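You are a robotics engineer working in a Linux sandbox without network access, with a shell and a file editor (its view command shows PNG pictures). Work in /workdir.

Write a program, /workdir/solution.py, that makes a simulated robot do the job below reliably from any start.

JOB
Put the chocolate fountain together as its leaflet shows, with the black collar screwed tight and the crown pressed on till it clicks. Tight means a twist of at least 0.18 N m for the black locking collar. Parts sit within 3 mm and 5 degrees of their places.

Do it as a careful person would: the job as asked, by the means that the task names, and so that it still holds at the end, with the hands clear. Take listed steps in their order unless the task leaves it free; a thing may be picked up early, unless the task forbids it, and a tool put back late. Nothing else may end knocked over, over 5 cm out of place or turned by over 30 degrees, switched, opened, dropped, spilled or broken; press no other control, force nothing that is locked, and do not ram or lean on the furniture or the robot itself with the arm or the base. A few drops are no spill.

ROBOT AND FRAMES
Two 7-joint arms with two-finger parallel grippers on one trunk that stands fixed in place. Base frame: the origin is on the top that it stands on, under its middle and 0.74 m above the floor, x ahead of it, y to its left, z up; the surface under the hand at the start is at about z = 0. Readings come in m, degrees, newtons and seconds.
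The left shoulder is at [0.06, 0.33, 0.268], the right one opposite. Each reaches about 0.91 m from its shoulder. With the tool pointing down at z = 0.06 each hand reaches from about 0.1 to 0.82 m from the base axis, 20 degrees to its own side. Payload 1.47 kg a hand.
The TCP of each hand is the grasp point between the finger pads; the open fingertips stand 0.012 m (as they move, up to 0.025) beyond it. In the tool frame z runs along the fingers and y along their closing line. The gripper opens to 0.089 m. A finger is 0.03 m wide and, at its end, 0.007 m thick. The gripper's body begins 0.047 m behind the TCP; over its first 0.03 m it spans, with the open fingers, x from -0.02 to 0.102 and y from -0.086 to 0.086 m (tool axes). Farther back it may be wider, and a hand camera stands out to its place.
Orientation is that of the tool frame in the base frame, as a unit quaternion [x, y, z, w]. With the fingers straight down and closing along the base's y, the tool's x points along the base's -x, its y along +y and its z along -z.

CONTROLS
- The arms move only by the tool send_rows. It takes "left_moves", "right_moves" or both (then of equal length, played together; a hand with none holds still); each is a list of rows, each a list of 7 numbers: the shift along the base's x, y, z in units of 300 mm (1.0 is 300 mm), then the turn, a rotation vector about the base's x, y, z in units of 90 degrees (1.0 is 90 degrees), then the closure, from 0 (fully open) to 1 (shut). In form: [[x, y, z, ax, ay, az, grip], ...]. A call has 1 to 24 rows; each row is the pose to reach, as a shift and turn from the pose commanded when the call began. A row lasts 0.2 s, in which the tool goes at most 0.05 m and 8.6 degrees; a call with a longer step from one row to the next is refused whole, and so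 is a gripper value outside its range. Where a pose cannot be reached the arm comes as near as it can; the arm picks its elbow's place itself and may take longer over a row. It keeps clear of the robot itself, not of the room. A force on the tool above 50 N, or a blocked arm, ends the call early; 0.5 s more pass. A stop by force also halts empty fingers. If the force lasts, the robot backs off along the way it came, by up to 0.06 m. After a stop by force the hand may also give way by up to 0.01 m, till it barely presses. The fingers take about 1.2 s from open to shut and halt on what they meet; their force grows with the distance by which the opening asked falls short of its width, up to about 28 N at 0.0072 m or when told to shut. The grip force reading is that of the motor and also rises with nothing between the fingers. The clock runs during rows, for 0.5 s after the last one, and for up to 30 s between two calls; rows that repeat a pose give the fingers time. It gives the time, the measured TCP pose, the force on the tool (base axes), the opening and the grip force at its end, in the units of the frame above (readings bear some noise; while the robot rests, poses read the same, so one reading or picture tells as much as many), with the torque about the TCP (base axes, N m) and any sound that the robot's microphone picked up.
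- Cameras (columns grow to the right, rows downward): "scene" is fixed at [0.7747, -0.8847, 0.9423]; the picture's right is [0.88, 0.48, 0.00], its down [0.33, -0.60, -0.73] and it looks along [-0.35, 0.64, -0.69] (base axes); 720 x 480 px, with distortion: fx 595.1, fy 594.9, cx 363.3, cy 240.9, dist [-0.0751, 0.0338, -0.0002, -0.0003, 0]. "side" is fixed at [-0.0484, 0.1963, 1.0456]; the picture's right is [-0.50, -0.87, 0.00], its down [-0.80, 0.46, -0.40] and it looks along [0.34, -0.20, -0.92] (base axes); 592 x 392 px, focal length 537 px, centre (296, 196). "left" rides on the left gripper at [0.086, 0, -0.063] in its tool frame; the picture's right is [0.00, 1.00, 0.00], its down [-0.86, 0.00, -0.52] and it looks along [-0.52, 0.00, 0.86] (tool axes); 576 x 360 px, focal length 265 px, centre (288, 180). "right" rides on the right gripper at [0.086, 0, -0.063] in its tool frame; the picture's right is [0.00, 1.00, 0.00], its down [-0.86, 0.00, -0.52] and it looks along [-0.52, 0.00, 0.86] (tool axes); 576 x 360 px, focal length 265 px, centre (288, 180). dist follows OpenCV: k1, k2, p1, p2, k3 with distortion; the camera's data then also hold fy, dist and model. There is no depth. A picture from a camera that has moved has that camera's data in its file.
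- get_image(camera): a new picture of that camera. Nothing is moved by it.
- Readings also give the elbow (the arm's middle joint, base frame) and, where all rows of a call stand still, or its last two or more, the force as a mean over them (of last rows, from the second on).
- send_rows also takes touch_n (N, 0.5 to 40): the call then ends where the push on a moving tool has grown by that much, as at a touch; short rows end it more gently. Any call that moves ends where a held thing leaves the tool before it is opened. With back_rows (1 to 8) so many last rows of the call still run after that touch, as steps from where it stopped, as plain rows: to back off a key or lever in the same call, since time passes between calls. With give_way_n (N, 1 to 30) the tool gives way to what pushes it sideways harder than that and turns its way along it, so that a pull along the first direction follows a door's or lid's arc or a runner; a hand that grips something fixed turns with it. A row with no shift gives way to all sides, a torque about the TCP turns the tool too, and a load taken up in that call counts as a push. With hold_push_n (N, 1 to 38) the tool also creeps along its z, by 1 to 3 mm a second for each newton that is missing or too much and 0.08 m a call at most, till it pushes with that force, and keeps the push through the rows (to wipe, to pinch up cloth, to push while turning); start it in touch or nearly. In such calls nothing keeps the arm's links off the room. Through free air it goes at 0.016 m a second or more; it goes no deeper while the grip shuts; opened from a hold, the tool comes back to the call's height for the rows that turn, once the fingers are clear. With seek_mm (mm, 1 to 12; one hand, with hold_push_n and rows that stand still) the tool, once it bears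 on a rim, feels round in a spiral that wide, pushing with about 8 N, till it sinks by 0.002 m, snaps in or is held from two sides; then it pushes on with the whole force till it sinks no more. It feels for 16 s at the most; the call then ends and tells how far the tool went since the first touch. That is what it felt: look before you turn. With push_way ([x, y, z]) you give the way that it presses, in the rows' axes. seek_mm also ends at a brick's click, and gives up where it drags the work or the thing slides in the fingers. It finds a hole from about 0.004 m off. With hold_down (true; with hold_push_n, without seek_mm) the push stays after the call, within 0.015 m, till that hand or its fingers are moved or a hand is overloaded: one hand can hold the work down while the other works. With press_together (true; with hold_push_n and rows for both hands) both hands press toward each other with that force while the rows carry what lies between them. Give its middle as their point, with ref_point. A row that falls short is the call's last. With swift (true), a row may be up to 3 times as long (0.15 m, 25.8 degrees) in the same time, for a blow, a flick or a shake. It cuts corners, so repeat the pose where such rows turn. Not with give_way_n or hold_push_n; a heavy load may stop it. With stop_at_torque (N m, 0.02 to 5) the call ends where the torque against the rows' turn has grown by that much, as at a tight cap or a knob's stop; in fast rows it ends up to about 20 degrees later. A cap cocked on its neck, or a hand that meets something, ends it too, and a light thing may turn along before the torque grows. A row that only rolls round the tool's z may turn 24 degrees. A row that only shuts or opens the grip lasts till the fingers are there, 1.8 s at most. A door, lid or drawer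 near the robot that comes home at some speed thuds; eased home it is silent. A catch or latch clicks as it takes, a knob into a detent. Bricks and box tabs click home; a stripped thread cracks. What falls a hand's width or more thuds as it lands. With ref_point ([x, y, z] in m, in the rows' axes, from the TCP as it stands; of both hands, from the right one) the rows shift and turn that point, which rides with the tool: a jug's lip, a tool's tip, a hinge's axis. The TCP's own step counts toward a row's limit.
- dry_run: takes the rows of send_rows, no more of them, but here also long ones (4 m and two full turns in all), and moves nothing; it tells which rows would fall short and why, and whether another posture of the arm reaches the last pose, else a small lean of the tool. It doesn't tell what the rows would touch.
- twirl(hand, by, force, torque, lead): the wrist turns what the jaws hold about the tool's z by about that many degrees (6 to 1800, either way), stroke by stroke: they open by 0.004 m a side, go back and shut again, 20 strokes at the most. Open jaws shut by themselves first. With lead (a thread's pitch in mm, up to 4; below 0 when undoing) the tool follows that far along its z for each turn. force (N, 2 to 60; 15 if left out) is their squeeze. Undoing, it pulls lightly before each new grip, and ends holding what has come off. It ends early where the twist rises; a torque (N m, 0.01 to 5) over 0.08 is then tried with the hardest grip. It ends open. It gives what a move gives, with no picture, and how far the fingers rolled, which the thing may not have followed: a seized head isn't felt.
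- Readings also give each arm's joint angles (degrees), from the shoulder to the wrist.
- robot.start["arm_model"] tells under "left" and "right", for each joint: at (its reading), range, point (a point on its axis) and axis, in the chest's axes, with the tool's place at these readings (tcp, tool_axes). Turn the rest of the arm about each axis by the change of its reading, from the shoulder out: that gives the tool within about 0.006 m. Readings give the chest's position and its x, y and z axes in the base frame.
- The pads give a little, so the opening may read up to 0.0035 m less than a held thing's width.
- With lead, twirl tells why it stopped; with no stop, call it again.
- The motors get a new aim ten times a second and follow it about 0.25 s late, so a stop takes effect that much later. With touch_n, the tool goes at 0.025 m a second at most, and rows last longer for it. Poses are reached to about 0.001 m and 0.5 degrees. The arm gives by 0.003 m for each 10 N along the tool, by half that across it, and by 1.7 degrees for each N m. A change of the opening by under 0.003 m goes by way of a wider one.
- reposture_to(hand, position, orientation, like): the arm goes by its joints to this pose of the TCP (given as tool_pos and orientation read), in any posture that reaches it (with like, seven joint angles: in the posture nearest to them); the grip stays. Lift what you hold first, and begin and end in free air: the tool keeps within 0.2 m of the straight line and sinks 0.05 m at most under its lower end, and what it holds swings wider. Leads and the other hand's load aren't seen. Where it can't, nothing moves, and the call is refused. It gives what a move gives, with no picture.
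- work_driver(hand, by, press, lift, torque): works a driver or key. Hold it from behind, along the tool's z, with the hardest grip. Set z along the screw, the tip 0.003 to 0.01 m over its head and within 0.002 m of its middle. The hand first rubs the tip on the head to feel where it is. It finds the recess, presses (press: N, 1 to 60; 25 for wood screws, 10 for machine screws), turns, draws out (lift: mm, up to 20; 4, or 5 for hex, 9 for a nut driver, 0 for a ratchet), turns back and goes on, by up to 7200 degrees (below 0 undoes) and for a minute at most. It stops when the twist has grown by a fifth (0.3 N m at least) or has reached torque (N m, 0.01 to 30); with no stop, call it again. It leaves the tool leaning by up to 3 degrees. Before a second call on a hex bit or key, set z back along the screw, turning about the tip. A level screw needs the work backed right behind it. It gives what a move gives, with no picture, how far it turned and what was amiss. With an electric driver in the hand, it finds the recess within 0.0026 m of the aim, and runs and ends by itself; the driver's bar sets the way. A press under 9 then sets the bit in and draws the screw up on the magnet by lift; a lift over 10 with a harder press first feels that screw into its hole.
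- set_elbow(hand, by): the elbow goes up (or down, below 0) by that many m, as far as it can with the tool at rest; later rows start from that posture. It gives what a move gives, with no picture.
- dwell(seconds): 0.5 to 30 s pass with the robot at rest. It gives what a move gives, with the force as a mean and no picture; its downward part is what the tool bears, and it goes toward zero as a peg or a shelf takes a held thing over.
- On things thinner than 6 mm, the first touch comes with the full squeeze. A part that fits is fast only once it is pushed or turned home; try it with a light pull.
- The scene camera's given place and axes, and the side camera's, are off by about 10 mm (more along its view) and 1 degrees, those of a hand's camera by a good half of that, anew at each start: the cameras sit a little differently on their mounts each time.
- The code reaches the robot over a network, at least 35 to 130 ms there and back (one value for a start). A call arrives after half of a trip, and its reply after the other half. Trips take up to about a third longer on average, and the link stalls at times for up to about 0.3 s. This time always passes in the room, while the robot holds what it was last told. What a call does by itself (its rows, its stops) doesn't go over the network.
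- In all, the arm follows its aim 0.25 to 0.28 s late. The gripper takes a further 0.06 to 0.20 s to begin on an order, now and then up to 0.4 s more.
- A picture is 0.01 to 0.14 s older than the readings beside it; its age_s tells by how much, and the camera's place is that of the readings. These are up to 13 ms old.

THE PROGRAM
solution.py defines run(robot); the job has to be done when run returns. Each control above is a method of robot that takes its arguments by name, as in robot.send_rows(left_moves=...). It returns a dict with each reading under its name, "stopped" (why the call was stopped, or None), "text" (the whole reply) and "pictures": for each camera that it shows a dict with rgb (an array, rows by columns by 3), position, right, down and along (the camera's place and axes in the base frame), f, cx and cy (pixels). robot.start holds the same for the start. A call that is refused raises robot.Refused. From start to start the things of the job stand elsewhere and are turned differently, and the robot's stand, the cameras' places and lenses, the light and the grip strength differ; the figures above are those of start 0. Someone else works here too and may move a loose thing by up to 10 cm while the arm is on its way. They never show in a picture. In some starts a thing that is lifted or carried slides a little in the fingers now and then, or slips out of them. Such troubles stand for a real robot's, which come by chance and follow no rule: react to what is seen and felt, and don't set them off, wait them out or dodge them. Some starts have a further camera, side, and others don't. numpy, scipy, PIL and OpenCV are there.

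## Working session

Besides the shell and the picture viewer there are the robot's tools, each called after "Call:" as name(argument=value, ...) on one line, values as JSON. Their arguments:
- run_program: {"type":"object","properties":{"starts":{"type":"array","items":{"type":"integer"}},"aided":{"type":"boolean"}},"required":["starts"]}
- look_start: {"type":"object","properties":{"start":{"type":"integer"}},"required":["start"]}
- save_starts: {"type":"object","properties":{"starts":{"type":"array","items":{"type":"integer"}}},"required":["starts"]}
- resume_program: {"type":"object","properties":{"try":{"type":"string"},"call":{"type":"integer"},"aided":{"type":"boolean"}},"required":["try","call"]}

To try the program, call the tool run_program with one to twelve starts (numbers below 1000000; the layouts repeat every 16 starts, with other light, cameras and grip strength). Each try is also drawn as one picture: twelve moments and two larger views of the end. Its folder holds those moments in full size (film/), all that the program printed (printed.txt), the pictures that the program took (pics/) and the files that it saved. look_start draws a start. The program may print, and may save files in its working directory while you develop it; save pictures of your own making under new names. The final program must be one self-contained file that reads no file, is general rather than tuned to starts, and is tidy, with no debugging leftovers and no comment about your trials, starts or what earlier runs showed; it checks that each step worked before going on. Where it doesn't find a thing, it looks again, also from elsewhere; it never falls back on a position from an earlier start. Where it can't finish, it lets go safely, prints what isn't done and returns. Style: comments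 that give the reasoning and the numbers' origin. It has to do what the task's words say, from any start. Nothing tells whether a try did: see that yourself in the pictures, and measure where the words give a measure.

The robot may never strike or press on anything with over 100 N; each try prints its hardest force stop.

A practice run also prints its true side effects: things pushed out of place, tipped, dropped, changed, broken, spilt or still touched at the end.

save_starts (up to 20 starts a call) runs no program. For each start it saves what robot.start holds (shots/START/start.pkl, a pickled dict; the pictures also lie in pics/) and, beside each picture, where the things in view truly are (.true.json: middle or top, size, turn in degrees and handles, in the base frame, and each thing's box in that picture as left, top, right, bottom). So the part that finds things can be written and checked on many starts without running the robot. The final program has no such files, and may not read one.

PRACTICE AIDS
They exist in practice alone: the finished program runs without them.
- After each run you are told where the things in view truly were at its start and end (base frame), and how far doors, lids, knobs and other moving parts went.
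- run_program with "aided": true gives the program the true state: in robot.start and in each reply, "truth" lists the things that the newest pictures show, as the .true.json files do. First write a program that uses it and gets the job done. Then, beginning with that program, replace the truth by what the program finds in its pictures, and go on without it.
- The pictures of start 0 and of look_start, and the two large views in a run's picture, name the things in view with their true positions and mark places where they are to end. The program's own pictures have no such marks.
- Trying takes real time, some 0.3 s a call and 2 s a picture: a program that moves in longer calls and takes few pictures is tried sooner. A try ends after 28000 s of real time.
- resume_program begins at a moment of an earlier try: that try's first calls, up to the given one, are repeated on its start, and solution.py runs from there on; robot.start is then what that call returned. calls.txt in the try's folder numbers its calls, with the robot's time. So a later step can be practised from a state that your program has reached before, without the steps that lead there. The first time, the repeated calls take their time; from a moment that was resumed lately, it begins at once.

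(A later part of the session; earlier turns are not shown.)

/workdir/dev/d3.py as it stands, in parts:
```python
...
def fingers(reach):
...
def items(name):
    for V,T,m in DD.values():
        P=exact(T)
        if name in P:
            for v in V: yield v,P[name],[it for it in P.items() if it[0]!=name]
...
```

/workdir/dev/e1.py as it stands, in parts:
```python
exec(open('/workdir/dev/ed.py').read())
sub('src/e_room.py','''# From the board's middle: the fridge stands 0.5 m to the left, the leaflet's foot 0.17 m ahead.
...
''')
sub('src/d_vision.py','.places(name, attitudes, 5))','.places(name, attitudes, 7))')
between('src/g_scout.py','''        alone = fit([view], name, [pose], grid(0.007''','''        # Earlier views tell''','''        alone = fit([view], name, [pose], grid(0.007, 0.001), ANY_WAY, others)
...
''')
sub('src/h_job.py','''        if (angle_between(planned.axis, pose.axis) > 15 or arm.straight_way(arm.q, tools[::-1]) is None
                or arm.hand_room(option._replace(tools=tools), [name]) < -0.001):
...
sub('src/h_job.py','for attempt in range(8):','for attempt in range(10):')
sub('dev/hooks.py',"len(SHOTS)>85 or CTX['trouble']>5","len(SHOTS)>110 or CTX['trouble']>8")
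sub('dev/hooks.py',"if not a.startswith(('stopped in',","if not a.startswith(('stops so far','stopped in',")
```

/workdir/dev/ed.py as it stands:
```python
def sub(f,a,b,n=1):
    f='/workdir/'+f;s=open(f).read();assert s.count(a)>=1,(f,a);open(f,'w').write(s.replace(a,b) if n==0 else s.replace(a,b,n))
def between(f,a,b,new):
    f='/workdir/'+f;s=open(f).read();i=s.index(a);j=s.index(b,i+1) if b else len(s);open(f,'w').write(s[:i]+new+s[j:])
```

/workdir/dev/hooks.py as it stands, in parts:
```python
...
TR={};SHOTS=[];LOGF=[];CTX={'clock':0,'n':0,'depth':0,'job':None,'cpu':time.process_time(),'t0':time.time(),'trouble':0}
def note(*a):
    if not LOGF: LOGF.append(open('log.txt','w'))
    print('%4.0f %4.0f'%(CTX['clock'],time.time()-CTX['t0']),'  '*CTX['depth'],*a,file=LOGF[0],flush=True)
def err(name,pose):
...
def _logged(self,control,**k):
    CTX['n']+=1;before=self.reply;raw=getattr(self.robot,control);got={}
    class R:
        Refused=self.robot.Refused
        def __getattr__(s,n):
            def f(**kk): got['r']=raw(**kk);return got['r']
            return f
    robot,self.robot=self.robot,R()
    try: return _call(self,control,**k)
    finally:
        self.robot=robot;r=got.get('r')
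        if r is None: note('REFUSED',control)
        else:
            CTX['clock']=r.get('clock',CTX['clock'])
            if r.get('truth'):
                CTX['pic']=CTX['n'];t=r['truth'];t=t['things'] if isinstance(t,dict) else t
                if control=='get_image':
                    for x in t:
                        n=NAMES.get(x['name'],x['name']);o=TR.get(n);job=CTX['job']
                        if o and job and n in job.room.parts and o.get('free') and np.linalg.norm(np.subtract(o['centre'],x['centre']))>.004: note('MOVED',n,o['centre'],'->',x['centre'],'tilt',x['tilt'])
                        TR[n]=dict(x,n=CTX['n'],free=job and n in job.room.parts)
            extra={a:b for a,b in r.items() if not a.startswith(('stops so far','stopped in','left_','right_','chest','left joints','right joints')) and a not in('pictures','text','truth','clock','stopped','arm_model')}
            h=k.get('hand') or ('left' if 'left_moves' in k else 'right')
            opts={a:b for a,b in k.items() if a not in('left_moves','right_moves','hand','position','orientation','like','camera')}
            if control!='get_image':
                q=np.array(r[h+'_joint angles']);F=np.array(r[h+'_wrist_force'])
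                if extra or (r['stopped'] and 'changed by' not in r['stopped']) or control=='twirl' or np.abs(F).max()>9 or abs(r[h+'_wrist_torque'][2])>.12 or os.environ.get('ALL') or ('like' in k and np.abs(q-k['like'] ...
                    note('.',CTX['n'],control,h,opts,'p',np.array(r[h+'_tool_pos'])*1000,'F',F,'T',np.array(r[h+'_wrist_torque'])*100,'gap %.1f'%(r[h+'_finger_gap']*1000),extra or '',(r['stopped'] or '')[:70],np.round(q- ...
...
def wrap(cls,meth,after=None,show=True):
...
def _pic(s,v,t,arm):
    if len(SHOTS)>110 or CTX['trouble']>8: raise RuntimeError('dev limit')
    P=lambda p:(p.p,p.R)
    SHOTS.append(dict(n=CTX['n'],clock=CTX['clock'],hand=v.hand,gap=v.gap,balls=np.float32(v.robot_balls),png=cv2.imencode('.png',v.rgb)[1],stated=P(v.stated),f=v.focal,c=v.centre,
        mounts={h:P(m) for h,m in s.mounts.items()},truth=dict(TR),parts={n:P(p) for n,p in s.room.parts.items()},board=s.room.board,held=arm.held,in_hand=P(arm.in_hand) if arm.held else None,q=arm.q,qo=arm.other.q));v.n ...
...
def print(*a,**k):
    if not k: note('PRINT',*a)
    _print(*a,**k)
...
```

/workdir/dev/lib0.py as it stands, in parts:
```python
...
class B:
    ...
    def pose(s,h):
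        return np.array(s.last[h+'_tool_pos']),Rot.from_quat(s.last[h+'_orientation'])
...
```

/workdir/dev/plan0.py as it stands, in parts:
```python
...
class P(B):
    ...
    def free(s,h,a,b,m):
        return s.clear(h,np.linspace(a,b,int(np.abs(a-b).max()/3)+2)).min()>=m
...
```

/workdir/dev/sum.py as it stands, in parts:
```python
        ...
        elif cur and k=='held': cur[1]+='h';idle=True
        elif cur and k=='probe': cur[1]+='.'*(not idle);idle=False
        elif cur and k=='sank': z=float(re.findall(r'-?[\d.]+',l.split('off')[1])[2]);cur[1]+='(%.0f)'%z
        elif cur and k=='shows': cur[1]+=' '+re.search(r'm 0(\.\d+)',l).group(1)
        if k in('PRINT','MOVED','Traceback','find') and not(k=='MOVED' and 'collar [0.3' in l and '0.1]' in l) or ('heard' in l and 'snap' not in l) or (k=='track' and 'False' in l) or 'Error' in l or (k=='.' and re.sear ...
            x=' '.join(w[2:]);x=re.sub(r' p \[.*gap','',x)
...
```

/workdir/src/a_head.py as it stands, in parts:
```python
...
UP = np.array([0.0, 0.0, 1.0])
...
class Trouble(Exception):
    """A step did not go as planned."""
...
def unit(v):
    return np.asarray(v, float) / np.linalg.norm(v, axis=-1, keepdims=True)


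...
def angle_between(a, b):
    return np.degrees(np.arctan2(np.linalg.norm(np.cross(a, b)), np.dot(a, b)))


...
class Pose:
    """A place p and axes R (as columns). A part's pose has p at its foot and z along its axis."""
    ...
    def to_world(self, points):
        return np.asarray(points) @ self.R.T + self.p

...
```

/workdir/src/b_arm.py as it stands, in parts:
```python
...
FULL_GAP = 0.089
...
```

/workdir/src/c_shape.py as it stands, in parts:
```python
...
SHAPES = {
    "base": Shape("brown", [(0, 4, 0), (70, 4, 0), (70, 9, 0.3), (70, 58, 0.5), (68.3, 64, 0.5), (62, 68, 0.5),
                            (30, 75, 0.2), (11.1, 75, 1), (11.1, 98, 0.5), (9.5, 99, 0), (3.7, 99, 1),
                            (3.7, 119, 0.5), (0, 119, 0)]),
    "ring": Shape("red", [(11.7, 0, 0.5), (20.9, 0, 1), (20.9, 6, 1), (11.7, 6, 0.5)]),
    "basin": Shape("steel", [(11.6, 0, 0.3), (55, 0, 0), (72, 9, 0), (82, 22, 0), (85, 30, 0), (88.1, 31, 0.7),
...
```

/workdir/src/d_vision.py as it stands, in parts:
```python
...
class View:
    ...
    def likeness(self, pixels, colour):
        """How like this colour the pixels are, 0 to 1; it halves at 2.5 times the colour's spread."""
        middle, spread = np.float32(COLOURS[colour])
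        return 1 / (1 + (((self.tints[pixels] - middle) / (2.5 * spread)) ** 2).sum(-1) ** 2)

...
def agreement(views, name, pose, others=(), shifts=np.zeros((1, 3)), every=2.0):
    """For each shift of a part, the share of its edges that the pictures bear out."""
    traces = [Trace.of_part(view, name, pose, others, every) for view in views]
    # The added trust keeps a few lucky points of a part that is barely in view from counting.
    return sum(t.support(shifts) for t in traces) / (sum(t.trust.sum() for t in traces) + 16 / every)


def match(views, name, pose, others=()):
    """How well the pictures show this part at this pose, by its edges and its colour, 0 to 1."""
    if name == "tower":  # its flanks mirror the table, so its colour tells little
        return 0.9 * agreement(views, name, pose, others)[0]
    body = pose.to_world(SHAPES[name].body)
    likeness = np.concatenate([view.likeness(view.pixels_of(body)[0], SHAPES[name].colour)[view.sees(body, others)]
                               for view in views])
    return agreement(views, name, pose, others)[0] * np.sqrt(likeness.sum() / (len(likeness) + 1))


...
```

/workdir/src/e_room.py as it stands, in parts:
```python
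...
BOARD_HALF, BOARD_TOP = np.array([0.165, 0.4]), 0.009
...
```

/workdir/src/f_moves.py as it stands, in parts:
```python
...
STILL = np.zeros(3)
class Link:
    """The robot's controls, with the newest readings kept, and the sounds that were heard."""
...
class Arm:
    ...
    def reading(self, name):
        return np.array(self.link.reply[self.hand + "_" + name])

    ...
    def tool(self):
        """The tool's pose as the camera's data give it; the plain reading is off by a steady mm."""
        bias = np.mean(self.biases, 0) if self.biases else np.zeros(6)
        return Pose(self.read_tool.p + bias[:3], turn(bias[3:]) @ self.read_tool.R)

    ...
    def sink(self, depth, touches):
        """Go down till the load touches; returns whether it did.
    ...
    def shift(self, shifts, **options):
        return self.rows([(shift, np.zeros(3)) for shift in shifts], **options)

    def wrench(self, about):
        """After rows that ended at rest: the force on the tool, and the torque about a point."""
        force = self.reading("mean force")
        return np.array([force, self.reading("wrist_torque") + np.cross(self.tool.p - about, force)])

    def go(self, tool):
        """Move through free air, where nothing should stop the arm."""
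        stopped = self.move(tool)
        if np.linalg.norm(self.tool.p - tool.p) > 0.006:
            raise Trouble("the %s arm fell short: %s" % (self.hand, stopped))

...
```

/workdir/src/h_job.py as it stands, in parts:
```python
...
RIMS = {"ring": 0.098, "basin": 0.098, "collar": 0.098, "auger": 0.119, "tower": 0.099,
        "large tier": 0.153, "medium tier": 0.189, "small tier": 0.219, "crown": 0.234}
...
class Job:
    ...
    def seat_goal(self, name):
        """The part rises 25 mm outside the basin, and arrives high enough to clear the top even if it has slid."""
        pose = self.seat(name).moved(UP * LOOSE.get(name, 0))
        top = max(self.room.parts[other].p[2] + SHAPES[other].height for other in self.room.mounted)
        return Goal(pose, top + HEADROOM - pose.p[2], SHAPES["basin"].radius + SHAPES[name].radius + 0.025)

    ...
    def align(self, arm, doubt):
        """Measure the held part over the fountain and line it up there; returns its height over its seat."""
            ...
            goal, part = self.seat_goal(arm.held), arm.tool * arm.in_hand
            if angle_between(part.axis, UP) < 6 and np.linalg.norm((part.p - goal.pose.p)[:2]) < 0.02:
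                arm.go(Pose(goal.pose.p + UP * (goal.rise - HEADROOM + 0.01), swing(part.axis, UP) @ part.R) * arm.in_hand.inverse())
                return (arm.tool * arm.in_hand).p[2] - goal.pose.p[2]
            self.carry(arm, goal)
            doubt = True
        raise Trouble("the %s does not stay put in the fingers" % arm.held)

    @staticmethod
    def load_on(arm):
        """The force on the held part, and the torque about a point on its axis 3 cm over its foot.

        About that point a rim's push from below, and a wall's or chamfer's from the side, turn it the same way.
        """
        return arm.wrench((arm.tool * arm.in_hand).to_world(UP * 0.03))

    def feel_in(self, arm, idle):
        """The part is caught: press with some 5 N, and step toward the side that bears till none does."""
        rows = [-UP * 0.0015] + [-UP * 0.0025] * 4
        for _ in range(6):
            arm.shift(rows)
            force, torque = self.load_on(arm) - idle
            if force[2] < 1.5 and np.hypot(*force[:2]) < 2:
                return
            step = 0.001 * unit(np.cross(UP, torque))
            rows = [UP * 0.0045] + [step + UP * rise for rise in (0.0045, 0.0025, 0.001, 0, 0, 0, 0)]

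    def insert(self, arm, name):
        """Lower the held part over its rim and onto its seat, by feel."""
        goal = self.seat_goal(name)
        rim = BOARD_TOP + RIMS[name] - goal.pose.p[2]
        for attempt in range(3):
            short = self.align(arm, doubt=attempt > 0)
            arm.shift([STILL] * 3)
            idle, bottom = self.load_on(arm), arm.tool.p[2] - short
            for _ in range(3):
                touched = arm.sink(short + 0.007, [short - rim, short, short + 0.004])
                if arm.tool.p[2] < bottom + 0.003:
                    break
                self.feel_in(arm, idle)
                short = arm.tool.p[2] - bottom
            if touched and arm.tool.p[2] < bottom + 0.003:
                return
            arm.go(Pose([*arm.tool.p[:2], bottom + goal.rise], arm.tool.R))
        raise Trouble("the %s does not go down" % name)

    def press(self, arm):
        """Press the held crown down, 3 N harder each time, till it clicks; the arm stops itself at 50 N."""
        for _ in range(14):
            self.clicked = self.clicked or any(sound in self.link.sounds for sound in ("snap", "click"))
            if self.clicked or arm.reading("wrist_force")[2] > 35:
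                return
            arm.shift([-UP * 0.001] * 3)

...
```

```bash
cd /workdir && f(){ sed -n "/mount $2/,/mount $3/p" runs/023_start$1/log.txt | sed -E "s/\{'head pan, tilt[^}]*\}//; s/^ *([0-9]+) +[0-9]+ +/\1 /" | cut -c1-190; }; f 17 crown zzz | head -42; echo; f 29 auger tower; echo
```

```text
619 mount crown
622 chose right cost 99 lean 15 width 53.8 open 69.8 q [ 89.  13. -11. 136. -20.  37. -56.] goal [335.3  51.6 233. ] cpu 3
634 confirm crown #42 True m 0.53 views 4 at [187.1  67.3  21. ] tilt 0.0 ERR [ 0.1  0.3 -0. ] dt 0
641 gripped gap 52.3 F [ 0.5 -0.8  0. ] grip 27.1
648 carried gap 52.3 q [ 81.  -5. -20. 113. -18.  69. -98.] F [-1.5  1.  -0.8]
648 track #43 True at [334.1  52.   68.5] tilt 0.0 ERR [ 0.1  0.4 -0.5] dt 0
648 held crown #43 a 0.82 slide [-2.7  0.1 -0.1] [-0.3 -0.1  0.1] at [339.7  50.8 282.1] tilt 0.8 ERR [ 0.7 -0.2 -0.9] dt -0
651 probe off [ 0.5  1.1 20.6] F [ 0.3 -0.1 -0.1] T [-7. -3.  0.]
654 sank crown True off [-0.4  1.7  9.6]
656 probe off [-1.3  1.2  9.4] F [0.6 0.2 4. ] T [-0.9 -6.7 -1. ]
658 probe off [-0.9  1.5  9.4] F [0.5 0.4 2.1] T [-2.  -4.8  1. ]
660 probe off [0.5 2.9 9.2] F [-0.1 -0.2  2.8] T [-2.9 -1.8  0. ]
663 probe off [-0.7  3.7  9.2] F [-0.7  0.3  3.4] T [-2.   5.2  1. ]
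665 probe off [-1.2  4.9  9. ] F [-0.4 -1.2  3.8] T [-4.9  3.3  4.1]
667 probe off [-2.3  4.7  9.2] F [-0.6 -0.6  2.5] T [-1.9 -0.8 -3. ]
668 sank crown True off [-2.4  5.   9.2]
670 probe off [-2.2  4.4  9.1] F [-0.9 -1.   5. ] T [-8.9  0.3 -1.9]
672 probe off [-2.7  4.3  9.1] F [-0.5 -0.7  3.5] T [-7.9  0.2 -3.9]
674 probe off [-3.7  2.9  9.2] F [-0.4  0.   2.3] T [ 3.  -3.9  4. ]
676 probe off [-3.1  3.7  9.2] F [ 0.  -0.6  3. ] T [ 0.1 -5.8  1. ]
679 probe off [-3.4  5.1  9.1] F [0.6 0.4 2.6] T [ 3.  -4.8  1. ]
681 probe off [-2.9  6.2  9. ] F [-0.4 -1.3  4.8] T [-15.9   6.3  -2.9]
682 sank crown True off [-3.5  6.   9.1]
684 probe off [-3.8  6.6  9.2] F [-0.3 -0.5  3.8] T [-3.9  4.3 -1. ]
686 probe off [-4.5  6.8  9.1] F [0.8 0.4 2.3] T [-1.  -2.8 -1. ]
688 probe off [-5.1  7.6  9.1] F [ 0.8 -0.2  1.9] T [-2.  -3.8  2. ]
691 probe off [-4.2  7.9  9.2] F [ 0.3 -0.1  2.4] T [-8.   4.2 -2. ]
693 probe off [-4.3  8.1  9.2] F [ 0.1 -0.6  2.2] T [-4.9  3.2  3. ]
695 probe off [-6.1  8.7  9.1] F [-0.4 -0.7  3.6] T [-8.9  4.2  1.1]
707 track #45 True at [334.9  52.4  68.5] tilt 0.0 ERR [ 0.9  0.8 -0.5] dt 0 (old)
707 held crown #44 a 0.80 0.58 slide [-3.1  0.1  0.1] [ 0.3 -2.2 -0.1] at [328.4  60.7 284.2] tilt 2.2 ERR [ 0.4 -0.3 -0.8] dt 0 (old)
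710 probe off [ 0.1 -0.1 20.4] F [ 0.   0.1 -0.3] T [ 1.  1. -2.]
713 sank crown True off [ 0.4 -1.   8.5]
714 probe off [-0.2  0.1  6.2] F [ 0.4 -0.4 -0.1] T [-2. -3. -1.]
717 . 332 send_rows right {'touch_n': 3} p [335.7  52.  260.6] F [0.7 0.6 0. ] T [-1. -5. -2.] gap 52.3 {'heard': 'snap'} stopped in row 11 (right hand): the force on the tool changed by as 
717 sank crown True off [ 0.6 -0.1 -2.5]
717 press right
720 track #46 True at [334.5  52.   68.5] tilt 0.0 ERR [ 0.5  0.4 -0.5] dt 0
720 shows crown #46 True m 0.43 at [334.5  52.  243. ] tilt 0.0 ERR [-0.5  0.   0. ] dt 0
720 PRINT The fountain is put together: the collar is tight and the crown has clicked.
720 withdraw
720 recover

333 mount auger
338 chose left cost 38 lean 0 width 24.0 open 40.0 q [ 49.  12.  15. 122.  -4.  47. -68.] goal [385.7   3.6 109. ] cpu 3
347 confirm auger #24 True m 0.48 views 4 at [ 273.1 -109.    78.5] tilt 1.8 ERR [-1.9 -1.   5.5] dt 2
352 gripped gap 22.9 F [ 0.9 -0.5  0. ] grip 27.1
360 carried gap 22.9 q [ 39.  -3.   6. 114.   0.  69. -60.] F [ 0.5 -0.7 -1.1]
360 track #25 True at [386.1   3.6  68.5] tilt 0.0 ERR [ 1.1  1.6 -0.5] dt 0
360 held auger #25 a 0.52 slide [-0.3  0.5  1.1] [-0.4  1.4  0. ] at [386.4   5.  218. ] tilt 1.4 ERR [-0.6 -1.   5. ] dt -1
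363 probe off [-0.2 -0.9 29.6] F [-0.1 -0.1 -0.1] T [ 0.5  0.8 -1. ]
367 sank auger True off [-1.1 -1.8  4.3]
368 probe off [-0.8 -1.8  4.3] F [-1.3 -0.8  3.4] T [-1.5  4.5 -0.1]
371 probe off [-1.4 -1.4  4.3] F [-1.6 -0.2  3.7] T [6.4 2.  0.8]
373 probe off [-1.5 -1.3  4.3] F [-1.1 -0.4  4. ] T [-0.5  4.2 -3.1]
375 probe off [-2.2 -1.3  4.7] F [ 0.8 -0.7  4.4] T [ 3.7 -1.9  1.1]
377 probe off [-2.  -1.2  4.6] F [-1.2 -0.6  5.2] T [3.8 2.1 1.9]
380 probe off [-1.7 -0.6  4.8] F [-0.1 -1.2  4.9] T [4.5 0.  4.1]
381 sank auger True off [-1.8 -0.3  4.8]
382 probe off [-2.  -0.5  4.8] F [ 0.6 -0.8  3.3] T [2.1 3.3 1.1]
385 probe off [-2.   0.5  4.6] F [ 1.4 -1.8  2.9] T [-1.2 -0.8  0.3]
387 probe off [-2.4  1.1  4.7] F [ 1.  -0.2  5. ] T [-4.2 -1.4 -0.9]
389 probe off [-2.8 -0.2  4.7] F [0.3 1.3 4.3] T [ 8.7 -3.4 -2.1]
391 probe off [-1.6 -0.3  4.7] F [-1.3  0.4  5.1] T [ 3.7  4.2 -2.2]
393 probe off [-1.7  0.   4.6] F [-1.2  0.   6.6] T [13.   7.   0.9]
395 sank auger True off [-1.7  0.2  4.6]
396 probe off [-2.2  0.3  4.8] F [-0.8 -1.3  3.2] T [ 4.5 -0.5  1. ]
399 probe off [-1.9  0.6  4.8] F [-0.7 -1.5  3.8] T [-1.4  1.6  2. ]
401 probe off [-2.2  1.   4.8] F [0.  0.2 4.4] T [ 5.7  7.3 -1. ]
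403 probe off [-2.2  1.2  4.8] F [ 1.5 -1.4  4. ] T [-0.2 -0.5  2.3]
405 probe off [-2.1  1.6  4.6] F [-0.3  0.2  3.9] T [ 5.4  4.  -3.1]
407 probe off [-2.1  1.2  4.7] F [-0.1 -0.3  5.1] T [ 3.7  0.8 -1. ]
418 track #27 True at [385.7   3.6  68.5] tilt 0.0 ERR [ 0.7  1.6 -0.5] dt 0 (old)
418 held auger #26 a 0.54 0.64 slide [ 0.1 -0.1  3.4] [ 0.4  4.  -0. ] at [383.9   6.3 218.3] tilt 3.0 ERR [-0.1 -0.7  2.3] dt 0 (old)
421 probe off [-0.7  0.5 28.5] F [-0.  -0.1 -0.3] T [ 3.8 -2.3 -2. ]
425 sank auger True off [-0.2 -0.9  2. ]
428 track #28 True at [385.7   4.   68.5] tilt 0.0 ERR [ 0.7  2.  -0.5] dt 0
428 shows auger #28 True m 0.49 at [385.7   4.  173. ] tilt 0.0 ERR [0.7 1.  0. ] dt 0
428 mount tower
```

```bash
cd /workdir && f(){ sed -n "/mount $2/,/mount $3/p" runs/023_start$1/log.txt | grep -vE "\. [0-9]+ (reposture|send_rows).*63.1\]\} *(\[.*)?$" | sed -E "s/\{'head pan, tilt[^}]*\}//; s/^ *([0-9]+) +[0-9]+ +/\1 /" | cut -c1-190; }; f 27 small crown; echo; f 30 auger tower; f 22 medium small
```

```text
578 mount small tier
581 chose left cost 122 lean 0 width 40.4 open 56.4 q [ 44.  11.  34. 139. -34.  38.   0.] goal [385.3 -46.8 198. ] cpu 3
590 confirm small tier #37 True m 0.67 views 4 at [180.7 -56.5  17.6] tilt 7.3 ERR [ 0.7  0.5 -1.4] dt -1
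596 gripped gap 41.0 F [ 0.  -1.4  0.7] grip 27.1
601 . 256 reposture_to left {} p [233.2 -55.  204.6] F [0.4 0.8 0.7] T [-1.  3. -1.] gap 0.0  stopped (left hand): the held thing left the tool; the commanded pose  [ 2.  0. -2. -0. -1. -0. 
601 TROUBLE in carry the part slipped out of the fingers
601 PRINT While fitting the small tier: the part slipped out of the fingers.
601 recover
604 find small tier
617 inspect small tier
622 confirm small tier #40 True m 0.72 views 3 at [225.4 -53.6  23. ] tilt 0.0 ERR [-0.6  0.4  0. ] dt 0
626 chose left cost 117 lean 0 width 40.4 open 56.4 q [ 32.  11.  34. 140. -11.  32. -60.] goal [385.3 -46.8 198. ] cpu 3
634 confirm small tier #41 True m 0.55 views 4 at [225.5 -53.7  23. ] tilt 0.0 ERR [-0.5  0.3  0. ] dt 0
641 gripped gap 40.7 F [-0.5  0.3 -0.1] grip 27.4
650 carried gap 40.7 q [ -1.   5.  52.  99.  -4.  78. -98.] F [ 0.2 -0.2 -0.6]
650 track #42 True at [385.7 -46.8  68.5] tilt 0.0 ERR [ 0.7  1.2 -0.5] dt 0
650 held small tier #42 a 0.74 slide [-0.9  0.   1.2] [-0.5 -1.   0. ] at [386.9 -45.1 285.5] tilt 0.8 ERR [ 0.9 -0.1 -1.5] dt 1
653 probe off [-0.3  0.  55.5] F [ 0.1  0.  -0.6] T [-3.   0.1  2. ]
656 . 287 send_rows left {'touch_n': 3} p [384.6 -47.6 277.2] F [ 0.1 -0.4  0.4] T [1. 0. 1.] gap 40.5  stopped in row 8 (left hand): the force on the tool changed by as much 
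656 sank small tier True off [-0.1 -1.  35.6]
657 probe off [ 0.3 -1.6 35.5] F [-0.2  1.2  3.5] T [10.5 -1.   1.9]
659 probe off [ 0.1 -0.3 33.6] F [-0.3 -0.1 -0.4] T [ 1.2 -1.4  4. ]
664 . 290 send_rows left {'touch_n': 3} p [385.1 -46.8 245.3] F [0.3 1.  0.6] T [ 2. -5.  2.] gap 40.5  stopped in row 18 (left hand): the force on the tool changed by as muc 
664 sank small tier True off [ 0.4 -0.1  3.7]
665 probe off [ 0.3 -0.1  3.6] F [0.6 0.4 3.4] T [ 5.5 -4.  -0. ]
668 probe off [0.6 1.  3.5] F [-0.7 -0.7  3.8] T [1.9 4.3 2. ]
670 probe off [0.1 1.4 3.5] F [ 0.5 -1.3  5.2] T [-8.3 -4.1 -1.9]
672 probe off [0.6 0.4 3.4] F [-1.2  1.2  5.4] T [7.4 6.7 0.9]
674 probe off [0.2 1.2 3.6] F [ 0.8 -1.2  5. ] T [-4.5 -0.7  0.1]
677 probe off [0.4 0.4 3.4] F [-0.9  0.4  4.6] T [ 7.5  2.  -0. ]
678 . 297 send_rows left {'touch_n': 3} p [385.1 -46.5 245. ] F [ 0.1 -0.6  0.9] T [ 3.  1. -5.] gap 40.5  stopped in row 3 (left hand): the force on the tool changed by as much 
678 sank small tier True off [0.5 0.3 3.4]
680 probe off [0.4 0.3 3.4] F [0.7 0.2 3.6] T [ 5.7  3.  -1. ]
682 probe off [0.  1.3 3.6] F [ 0.9 -1.3  3.4] T [-6.3 -9.8  3.1]
684 probe off [0.9 0.6 3.4] F [-1.4 -0.4  5.1] T [ 5.5  4.4 -1. ]
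686 probe off [0.2 1.3 3.4] F [ 0.7 -1.2  4.5] T [-4.5 -5.   4.1]
689 probe off [1.5 0.8 3.4] F [-1.1 -0.7  3.8] T [0.9 8.7 5. ]
691 probe off [0.1 1.7 3.6] F [ 0.8 -1.4  3.5] T [-6.2  3.2  4.1]
702 track #44 True at [385.3 -47.6  68.5] tilt 0.0 ERR [ 0.3  0.4 -0.5] dt 0 (old)
702 held small tier #43 a 0.68 0.60 slide [0.1 0.1 4. ] [-0.3 -3.4  0. ] at [384.9 -44.8 281. ] tilt 2.4 ERR [-0.1 -0.8  0. ] dt 2 (old)
705 probe off [ 1.4 -0.3 55.5] F [ 0.  -0.1 -0.5] T [-1.9  0.1 -1. ]
708 . 314 send_rows left {'touch_n': 3} p [386.9 -47.3 281.4] F [ 0.7 -1.7  3.8] T [ 1. -1.  4.] gap 9.5  stopped in row 8 (left hand): the held thing left the tool; the comman 
708 TROUBLE in sink the part slipped out of the fingers
708 PRINT While fitting the small tier: the part slipped out of the fingers.
708 recover
708 . 315 send_rows left {} p [386.9 -45.8 279.7] F [ 0.1  0.5 -0.1] T [-1. -2.  0.] gap 0.0  stopped in row 2 (left hand): the held thing left the tool; the comman 
710 find small tier
727 inspect small tier
735 confirm small tier #47 True m 0.65 views 3 at [384.1 -47.  213. ] tilt 1.3 ERR [-0.9 -0.   1. ] dt 1
735 mount crown

333 mount auger
337 chose left cost 48 lean 0 width 24.0 open 40.0 q [ 97.   0. -30. 136.  -0.  44. 112.] goal [335.9  52.7 109. ] cpu 4
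346 confirm auger #24 True m 0.43 views 4 at [225.  -57.7  73. ] tilt 0.0 ERR [0.  0.3 0. ] dt 0
352 gripped gap 22.6 F [ 0.5 -0.6 -0.3] grip 23.2
360 carried gap 22.6 q [ 78. -19. -29. 126. -10.  71. 128.] F [-0.8 -0.3 -0.6]
360 track #25 True at [334.7  52.3  68.5] tilt 0.0 ERR [-0.3  0.3 -0.5] dt 0
360 held auger #25 a 0.61 slide [-6.   0.   5.8] [ 0.   2.3 -0. ] at [334.1  46.8 216.4] tilt 2.2 ERR [-1.9 -4.2 -5.6] dt 2
363 probe off [-0.6 -0.7 29.2] F [ 0.1  0.  -0.1] T [-2.5 -0.9  0.9]
366 sank auger True off [-0.9 -0.6 11.1]
368 probe off [-0.5 -0.7  8.6] F [-0.6 -1.   0.1] T [-2.2 -0.9 -3.8]
371 sank auger True off [-0.1 -0.7 -4.7]
374 track #26 True at [334.7  52.3  68.5] tilt 0.0 ERR [-0.3  0.3 -0.5] dt 0
374 shows auger #26 True m 0.58 at [334.7  52.3 173. ] tilt 0.0 ERR [-0.3  0.3  0. ] dt 0
374 mount tower
488 mount medium tier
492 chose right cost 113 lean 35 width 45.4 open 61.4 q [  8.  19.  15. 126. -35.  64. 152.] goal [384.8  50.8 162. ] cpu 2
501 confirm medium tier #34 True m 0.66 views 4 at [ 445.6 -276.3   24. ] tilt 0.0 ERR [ 0.6 -0.3  0. ] dt 0
507 gripped gap 45.7 F [ 0.4  0.5 -0.2] grip 27.7
514 carried gap 45.2 q [ 34.   4.  33. 103. -38.  80. 106.] F [ 0.1  0.2 -0.4]
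514 track #35 True at [386.   51.2  68.5] tilt 0.0 ERR [ 1.   0.3 -0.5] dt 0
514 held medium tier #35 a 0.63 slide [ 1.4 -0.4  0.5] [0.3 0.2 0.2] at [387.7  51.3 287.5] tilt 0.7 ERR [0.7 0.3 0.5] dt -0
518 probe off [-1.8 -0.9 91.3] F [-0.1  0.1 -1. ] T [-4.3  0.4 -2. ]
520 sank medium tier True off [-2.7 -1.1 66.2]
521 probe off [-3.2 -0.5 66.1] F [0.3 0.  3. ] T [ 2.5 -7.5 -2.1]
524 probe off [-2.5 -0.4 64.3] F [ 0.3 -0.  -0.6] T [-1.  -1.6  1. ]
527 sank medium tier True off [-1.2  0.4 34.3]
529 probe off [-1.1  0.6 34.2] F [ 0.1 -0.6  4.7] T [ 6.8 -9.2 -0.8]
531 probe off [-0.2  0.3 34. ] F [-0.5 -0.4  3.3] T [ 2.3 -6.7 -0.8]
533 probe off [-0.6  1.6 34.1] F [-0.4 -0.8  3.1] T [-5.1 -6.6 -1.7]
536 probe off [-0.   0.8 32. ] F [ 0.3 -0.2 -0.7] T [ 1.2  2.3 -3. ]
538 sank medium tier True off [0.6 1.4 0.2]
542 track #36 True at [386.8  51.2  68.5] tilt 0.0 ERR [ 1.8 -0.7 -0.5] dt 0
542 shows medium tier #36 True m 0.50 at [386.8  51.2 177. ] tilt 0.0 ERR [ 0.8 -0.8  0. ] dt 0
542 mount small tier
```

```bash
cd /workdir && cat > dev/t16.py <<'E'
import re,glob,numpy as np,collections
np.set_printoptions(precision=2,suppress=True)
num=lambda s:np.array(re.findall(r'-?[\d.]+',s),float)
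A=collections.defaultdict(list);B=collections.defaultdict(list);Z=collections.defaultdict(list)
for d in sorted(glob.glob('runs/02[23]_start*')):
    idle=False;last=None
    for l in open(d+'/log.txt'):
        w=l.split()
        if len(w)<4: continue
        if w[2]=='held': idle=True;name=w[3]
        if w[2]=='probe' and idle:
            idle=False;v=num(l.split('off')[1]);A[name].append(v[3:]);B[d].append(v[6:])
        if w[2]=='sank' and 'True' in l: Z[w[3]].append(num(l.split('off')[1])[2])
for k,v in A.items(): print(k,len(v),'mean',np.mean(v,0),'sd',np.std(v,0))
print('per-run means sd',np.std([np.mean(v,0) for v in B.values()],0),'within',np.mean([np.std(v,0,ddof=1) for v in B.values()],0))
for k,v in Z.items(): print(k,np.sort(np.round(v).astype(int)))
E
python3 dev/t16.py; grep -h "held auger\|confirm auger" runs/02[23]*/log.txt | sed -E 's/^ *[0-9]+ +[0-9]+ +//; s/ at \[[^]]*\]//' | cut -c1-120
```

```text
ring 18 mean [-0.01 -0.04 -0.09  0.03 -0.16  0.61] sd [0.12 0.13 0.13 2.36 1.66 1.68]
basin 18 mean [ 0.09 -0.01 -1.86 -0.33 -0.47 -0.76] sd [0.11 0.17 0.19 2.24 2.97 1.72]
collar 18 mean [-0.01  0.02 -0.13  0.45 -0.16 -0.17] sd [0.17 0.15 0.14 1.52 2.11 1.99]
auger 19 mean [ 0.01  0.03 -0.23 -0.37 -0.76 -0.27] sd [0.15 0.15 0.15 2.15 2.   1.74]
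tower 17 mean [ 0.04  0.04 -1.27  0.56 -0.36 -0.47] sd [0.13 0.15 0.2  2.31 1.91 2.17]
large 17 mean [ 0.06  0.   -1.05 -0.88 -0.15 -0.56] sd [0.12 0.11 0.14 1.81 2.39 1.68]
medium 17 mean [-0.04 -0.01 -0.76  0.26  0.39  0.34] sd [0.18 0.13 0.2  2.4  1.98 2.28]
small 18 mean [ 0.01 -0.01 -0.46 -0.66  0.26 -0.51] sd [0.14 0.12 0.13 1.7  1.5  1.78]
crown 18 mean [ 0.03  0.03 -0.12  0.32 -0.38 -0.06] sd [0.15 0.12 0.2  2.8  1.76 1.68]
per-run means sd [0.64 0.76 0.84] within [2.12 1.98 1.8 ]
ring [-2 -1 -1 -1  0  0  0  0  0  0  1  1  1  1  1  1  2  2  6 20 21 21 22 22
 22 22 22 22 22 22 23]
basin [-3 -2 -2 -2 -2 -2 -2 -2 -1 -1 -1 -1 -1 -1 -1  0  0  2  4  5  6  7 10 14
 15 16 17 17]
collar [-2 -2 -2 -1 -1 -1  0  0  0  0  0  0  0  0  0  1  2  2  6  6  7  7  7  8
  8  8  8  8  8  9  9]
auger [-5 -2 -2 -2 -1 -1 -1 -1 -1 -1 -1  0  0  0  0  0  1  2  4  5  5 11 15 15
 15 15 16 17 17]
tower [-58 -58 -56 -56 -56 -56  -1  -1  -1  -1  -1  -1  -1  -1  -1   0   0   0
   0   0   1   1   2   4  12  12  13  13  14  14  14  15  15  15  15  15
  16]
large [ 1  1  1  1  1  1  2  2  2  2  2  2  2  2  2  2  3 39 40]
medium [-2  0  0  1  1  1  1  1  1  1  2  2  2  2  2  2  2 32 34 34 35 35 35 35
 35 36 66]
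small [-2 -2 -1 -1 -1 -1 -1 -1 -1 -1  0  0  0  0  1  1  3  4 30 30 31 31 31 32
 36]
crown [-4 -3 -3 -3 -3 -3 -3 -3 -2 -2 -2 -2 -2 -2 -2 -2 -2  7  8  8  8  9  9  9
  9  9  9  9  9  9 10]
confirm auger #23 True m 0.49 views 4 tilt 0.0 ERR [ 0.7 -0.4  0. ] dt 0
held auger #24 a 0.62 slide [0.4 0.1 0.4] [-0.3 -1.4  0. ] tilt 1.3 ERR [ 0.5  0.8 -0.1] dt 0
confirm auger #24 True m 0.48 views 4 tilt 0.0 ERR [ 0.3 -0.5  0. ] dt 0
held auger #25 a 0.55 slide [-0.9  0.2 -0.6] [-0.4 -1.1  0. ] tilt 1.4 ERR [ 0.  -0.3 -0.1] dt 1
confirm auger #36 True m 0.58 views 4 tilt 0.0 ERR [0.1 0.1 0. ] dt 0
held auger #37 a 0.65 slide [-1.  -0.1 -0.1] [ 0.4 -0.1 -0. ] tilt 0.6 ERR [-1.4  0.6 -1.3] dt -0
confirm auger #24 True m 0.47 views 4 tilt 0.0 ERR [-0.  -0.4  0. ] dt 0
held auger #25 a 0.57 slide [-0.4  0.1  1.1] [-0.4 -1.3  0. ] tilt 1.3 ERR [ 0.2  0.5 -0.5] dt 1
confirm auger #27 False m 0.39 views 3 tilt 0.5 ERR [ 0.2  0.  -0.3] dt 0
confirm auger #30 True m 0.51 views 3 tilt 0.0 ERR [ 0.2 -0.3  0. ] dt 0
confirm auger #31 True m 0.43 views 4 tilt 0.0 ERR [ 0.2 -0.1  0. ] dt 0
held auger #32 a 0.52 slide [-0.  -0.1  1.2] [ 0.3 -0.8 -0. ] tilt 0.8 ERR [ 1.1  0.6 -0.3] dt 1
confirm auger #23 True m 0.47 views 4 tilt 0.0 ERR [0.1 0.5 0. ] dt 0
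held auger #24 a 0.58 slide [ 0.1 -0.2  0.7] [ 0.2 -0.  -0. ] tilt 0.2 ERR [ 0.   0.  -0.8] dt 0
confirm auger #23 True m 0.44 views 4 tilt 0.0 ERR [0.3 0.6 0. ] dt 0
held auger #24 a 0.56 slide [-0.1 -0.1  1.3] [ 0.1 -0.4 -0. ] tilt 0.4 ERR [ 0.1  0.3 -0.4] dt 0
confirm auger #23 True m 0.48 views 4 tilt 0.0 ERR [-0.2 -0.4  0. ] dt 0
held auger #24 a 0.53 slide [-0.4 -0.   1.1] [ 0.3 -0.2 -0. ] tilt 0.4 ERR [-1.3  0.3 -1.5] dt 0
confirm auger #24 True m 0.48 views 4 tilt 0.0 ERR [-0.6 -0.4  0. ] dt 0
held auger #25 a 0.49 slide [-0.1 -0.2  1.2] [ 0.4 -0.4 -0. ] tilt 0.5 ERR [-0.7 -0.8 -0.4] dt -1
confirm auger #24 True m 0.43 views 4 tilt 0.0 ERR [-0.4 -0.1  0. ] dt 0
held auger #25 a 0.50 slide [-0.5 -0.2  1.5] [ 0.5 -0.3 -0. ] tilt 0.3 ERR [-0.6 -0.1 -1.5] dt 0
confirm auger #24 True m 0.44 views 4 tilt 0.0 ERR [-0.6  0.3  0. ] dt 0
held auger #25 a 0.49 slide [0.2 0.2 0.7] [-0.2 -0.7  0. ] tilt 0.7 ERR [-0.1 -1.2 -0.8] dt 1
confirm auger #13 True m 0.34 views 4 tilt 0.0 ERR [-0.1 -0.1  0. ] dt 0
confirm auger #25 True m 0.43 views 4 tilt 0.0 ERR [ 0.2 -0.2  0. ] dt 0
held auger #26 a 0.54 slide [-1.   0.2  3.5] [-0.2  0.1  0. ] tilt 0.3 ERR [-0.5 -0.5 -2.2] dt -1
confirm auger #30 True m 0.54 views 4 tilt 0.3 ERR [-2.3  0.5 -3.3] dt 0
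held auger #31 a 0.54 slide [-0.8  0.1  0.3] [-0.3  0.2  0. ] tilt 0.3 ERR [-2.2  0.  -2.6] dt 0
confirm auger #24 True m 0.46 views 4 tilt 0.0 ERR [ 0.2 -0.   0. ] dt 0
held auger #25 a 0.55 slide [-0.5 -0.2  0.9] [ 0.3 -0.9 -0. ] tilt 1.2 ERR [ 1.  -0.6 -0.9] dt 1
confirm auger #13 True m 0.39 views 4 tilt 0.0 ERR [-0.2  0.5  0. ] dt 0
confirm auger #25 True m 0.34 views 4 tilt 0.0 ERR [0.1 0.1 0. ] dt 0
held auger #26 a 0.60 slide [-0.5 -0.2 -0.2] [ 0.5 -1.4 -0. ] tilt 1.6 ERR [ 0.   2.4 -0.2] dt 1
confirm auger #24 True m 0.48 views 4 tilt 1.8 ERR [-1.9 -1.   5.5] dt 2
held auger #25 a 0.52 slide [-0.3  0.5  1.1] [-0.4  1.4  0. ] tilt 1.4 ERR [-0.6 -1.   5. ] dt -1
held auger #26 a 0.54 0.64 slide [ 0.1 -0.1  3.4] [ 0.4  4.  -0. ] tilt 3.0 ERR [-0.1 -0.7  2.3] dt 0 (old)
confirm auger #24 True m 0.43 views 4 tilt 0.0 ERR [0.  0.3 0. ] dt 0
held auger #25 a 0.61 slide [-6.   0.   5.8] [ 0.   2.3 -0. ] tilt 2.2 ERR [-1.9 -4.2 -5.6] dt 2
confirm auger #24 True m 0.50 views 4 tilt 0.0 ERR [0.1 0.4 0. ] dt 0
held auger #25 a 0.57 slide [-0.7 -0.2  1.8] [ 0.4 -0.  -0. ] tilt 0.2 ERR [-0.7  0.8 -0.9] dt 0
```

```bash
cd /workdir && cat > dev/e2.py <<'E'
exec(open('/workdir/dev/ed.py').read())
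between('src/h_job.py','''    @staticmethod
    def load_on(arm):''','''    def press(self, arm):''','''    @staticmethod
    def feel_in(arm, weight, probes):
        """Press on a part that is caught, and step toward the side that bears; returns whether it came free."""
        rows = [-UP * 0.0015] + [-UP * 0.0025] * 4  # some 4 N
        for _ in range(probes):
            arm.shift(rows)
            # About a point 3 cm up its axis, a rim's push from below and a wall's from the side turn it alike.
            force, torque = arm.wrench((arm.tool * arm.in_hand).to_world(UP * 0.03))
            if force[2] + weight < 1.5 and np.hypot(*force[:2]) < 2:
                return True
            step = 0.001 * unit(np.cross(UP, torque))
            rows = [UP * 0.0045] + [step + UP * rise for rise in (0.0045, 0.0025, 0.001, 0, 0, 0, 0)]
        return False

    def insert(self, arm, name):
        """Lower the held part over its rim and onto its seat, by feel."""
        goal = self.seat_goal(name)
        rim = BOARD_TOP + RIMS[name] - goal.pose.p[2]
        # A part that goes no farther when it is this near to its seat is down, and has slid in the fingers.
        near = min(0.008, 0.45 * rim)
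        for attempt in range(4):
            short = self.align(arm, doubt=attempt > 0)
            arm.shift([STILL] * 3)
            weight, bottom = -arm.reading("mean force")[2], arm.tool.p[2] - short
            for _ in range(4):
                touched = arm.sink(short + 0.01, [short - rim, short, short + 0.004])
                short = arm.tool.p[2] - bottom
                if short < 0.003 or not self.feel_in(arm, weight, 3 if short < near else 8):
                    break
                short = arm.tool.p[2] - bottom
            if touched and short < near:
                return
            arm.go(Pose([*arm.tool.p[:2], bottom + goal.rise], arm.tool.R))
        raise Trouble("the %s does not go down" % name)

''')
sub('src/f_moves.py','''        return np.array([force, self.reading("wrist_torque") + np.cross(self.tool.p - about, force)])''','''        return force, self.reading("wrist_torque") + np.cross(self.tool.p - about, force)''')
sub('src/d_vision.py','''    return agreement(views, name, pose, others)[0] * np.sqrt(likeness.sum() / (len(likeness) + 1))''',
'''    shown = 0.85 if name == "auger" else 1  # its flights, which are not modelled, hide some of its edges
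    return agreement(views, name, pose, others)[0] / shown * np.sqrt(likeness.sum() / (len(likeness) + 1))''')
sub('dev/sum.py',"elif cur and k=='probe': cur[1]+='.'*(not idle);idle=False","elif cur and k=='probe': cur[1]+='.'")
sub('dev/sum.py',"if k in('PRINT',","if k in('DROP','PRINT',")
sub('dev/hooks.py',"('stops so far',","('stops so far','head pan',")
sub('dev/hooks.py',"len(SHOTS)>110 or CTX['trouble']>8","len(SHOTS)>LIMITS[0] or CTX['trouble']>LIMITS[1]")
sub('dev/hooks.py',"TR={};","LIMITS=[110,8];TR={};")
E
python3 dev/e2.py; cat > dev/chaos.py <<'E'

# ---- development only: let go of the held part at random moments, to try the recovery
LIMITS[:]=[130,16]
CH={'rng':None,'n':collections.Counter(),'due':{}}
_plain=Link.call
def _chaos(self,control,**k):
    r=_plain(self,control,**k);job=CTX['job']
    if CH['rng'] is None: CH['rng']=np.random.default_rng(int(time.time()*1e6)%2**32)
    for arm in job.arms.values():
        if arm.held and control in('send_rows','reposture_to') and (k.get('hand')==arm.hand or arm.hand+'_moves' in k) and 'touch_n' not in k:
            n=arm.held
            if n not in CH['due']: CH['due'][n]=CH['rng'].integers(1,6) if CH['rng'].random()<CHANCE.get(n,.6) else -1
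            CH['due'][n]-=1
            if CH['due'][n]==0:
                part=arm.tool*arm.in_hand;note('DROP',n,part.to_world(SHAPES[n].middle)*1000,'tilt %.0f'%angle_between(part.axis,UP))
                c=1-(arm.gap+.012)/FULL_GAP
                _plain(self,'send_rows',**{arm.hand+'_moves':[[0,0,0,0,0,0,c]]*3})
                raise Trouble('the part slipped out of the fingers')
    return r
Link.call=_chaos
CHANCE={}
_recover=Job.recover
def _rec(s):
    try: _recover(s)
    finally: pass
def _found(s,r,t,name,*a):
    x=TR.get(name);note('PRINT','FOUND',name,err(name,s.room.parts.get(name)))
wrap(Scout,'find',_found,False)
E
grep -h MOVED runs/0*/log.txt | grep -v "tower\|collar \[0.3" | cut -c1-120; dev/mk.sh abcdefgh dev/hooks.py dev/chaos.py
```

```text
 692 1153    MOVED large tier [0.384, 0.002, 0.138] -> [0.387, 0.0, 0.166] tilt 1
 692 1153    MOVED medium tier [0.384, 0.002, 0.177] -> [0.387, -0.001, 0.205] tilt 0
 692 1153    MOVED small tier [0.384, 0.001, 0.212] -> [0.387, -0.001, 0.24] tilt 1
 712 1202    MOVED large tier [0.387, 0.0, 0.166] -> [0.385, 0.001, 0.138] tilt 0
 712 1202    MOVED medium tier [0.387, -0.001, 0.205] -> [0.385, 0.001, 0.177] tilt 0
 712 1202    MOVED small tier [0.387, -0.001, 0.24] -> [0.385, 0.001, 0.212] tilt 0
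 148  269    MOVED basin [0.38, 0.252, 0.026] -> [0.377, 0.323, 0.026] tilt 0
 141  258    MOVED basin [0.43, 0.202, 0.026] -> [0.449, 0.267, 0.026] tilt 0
```

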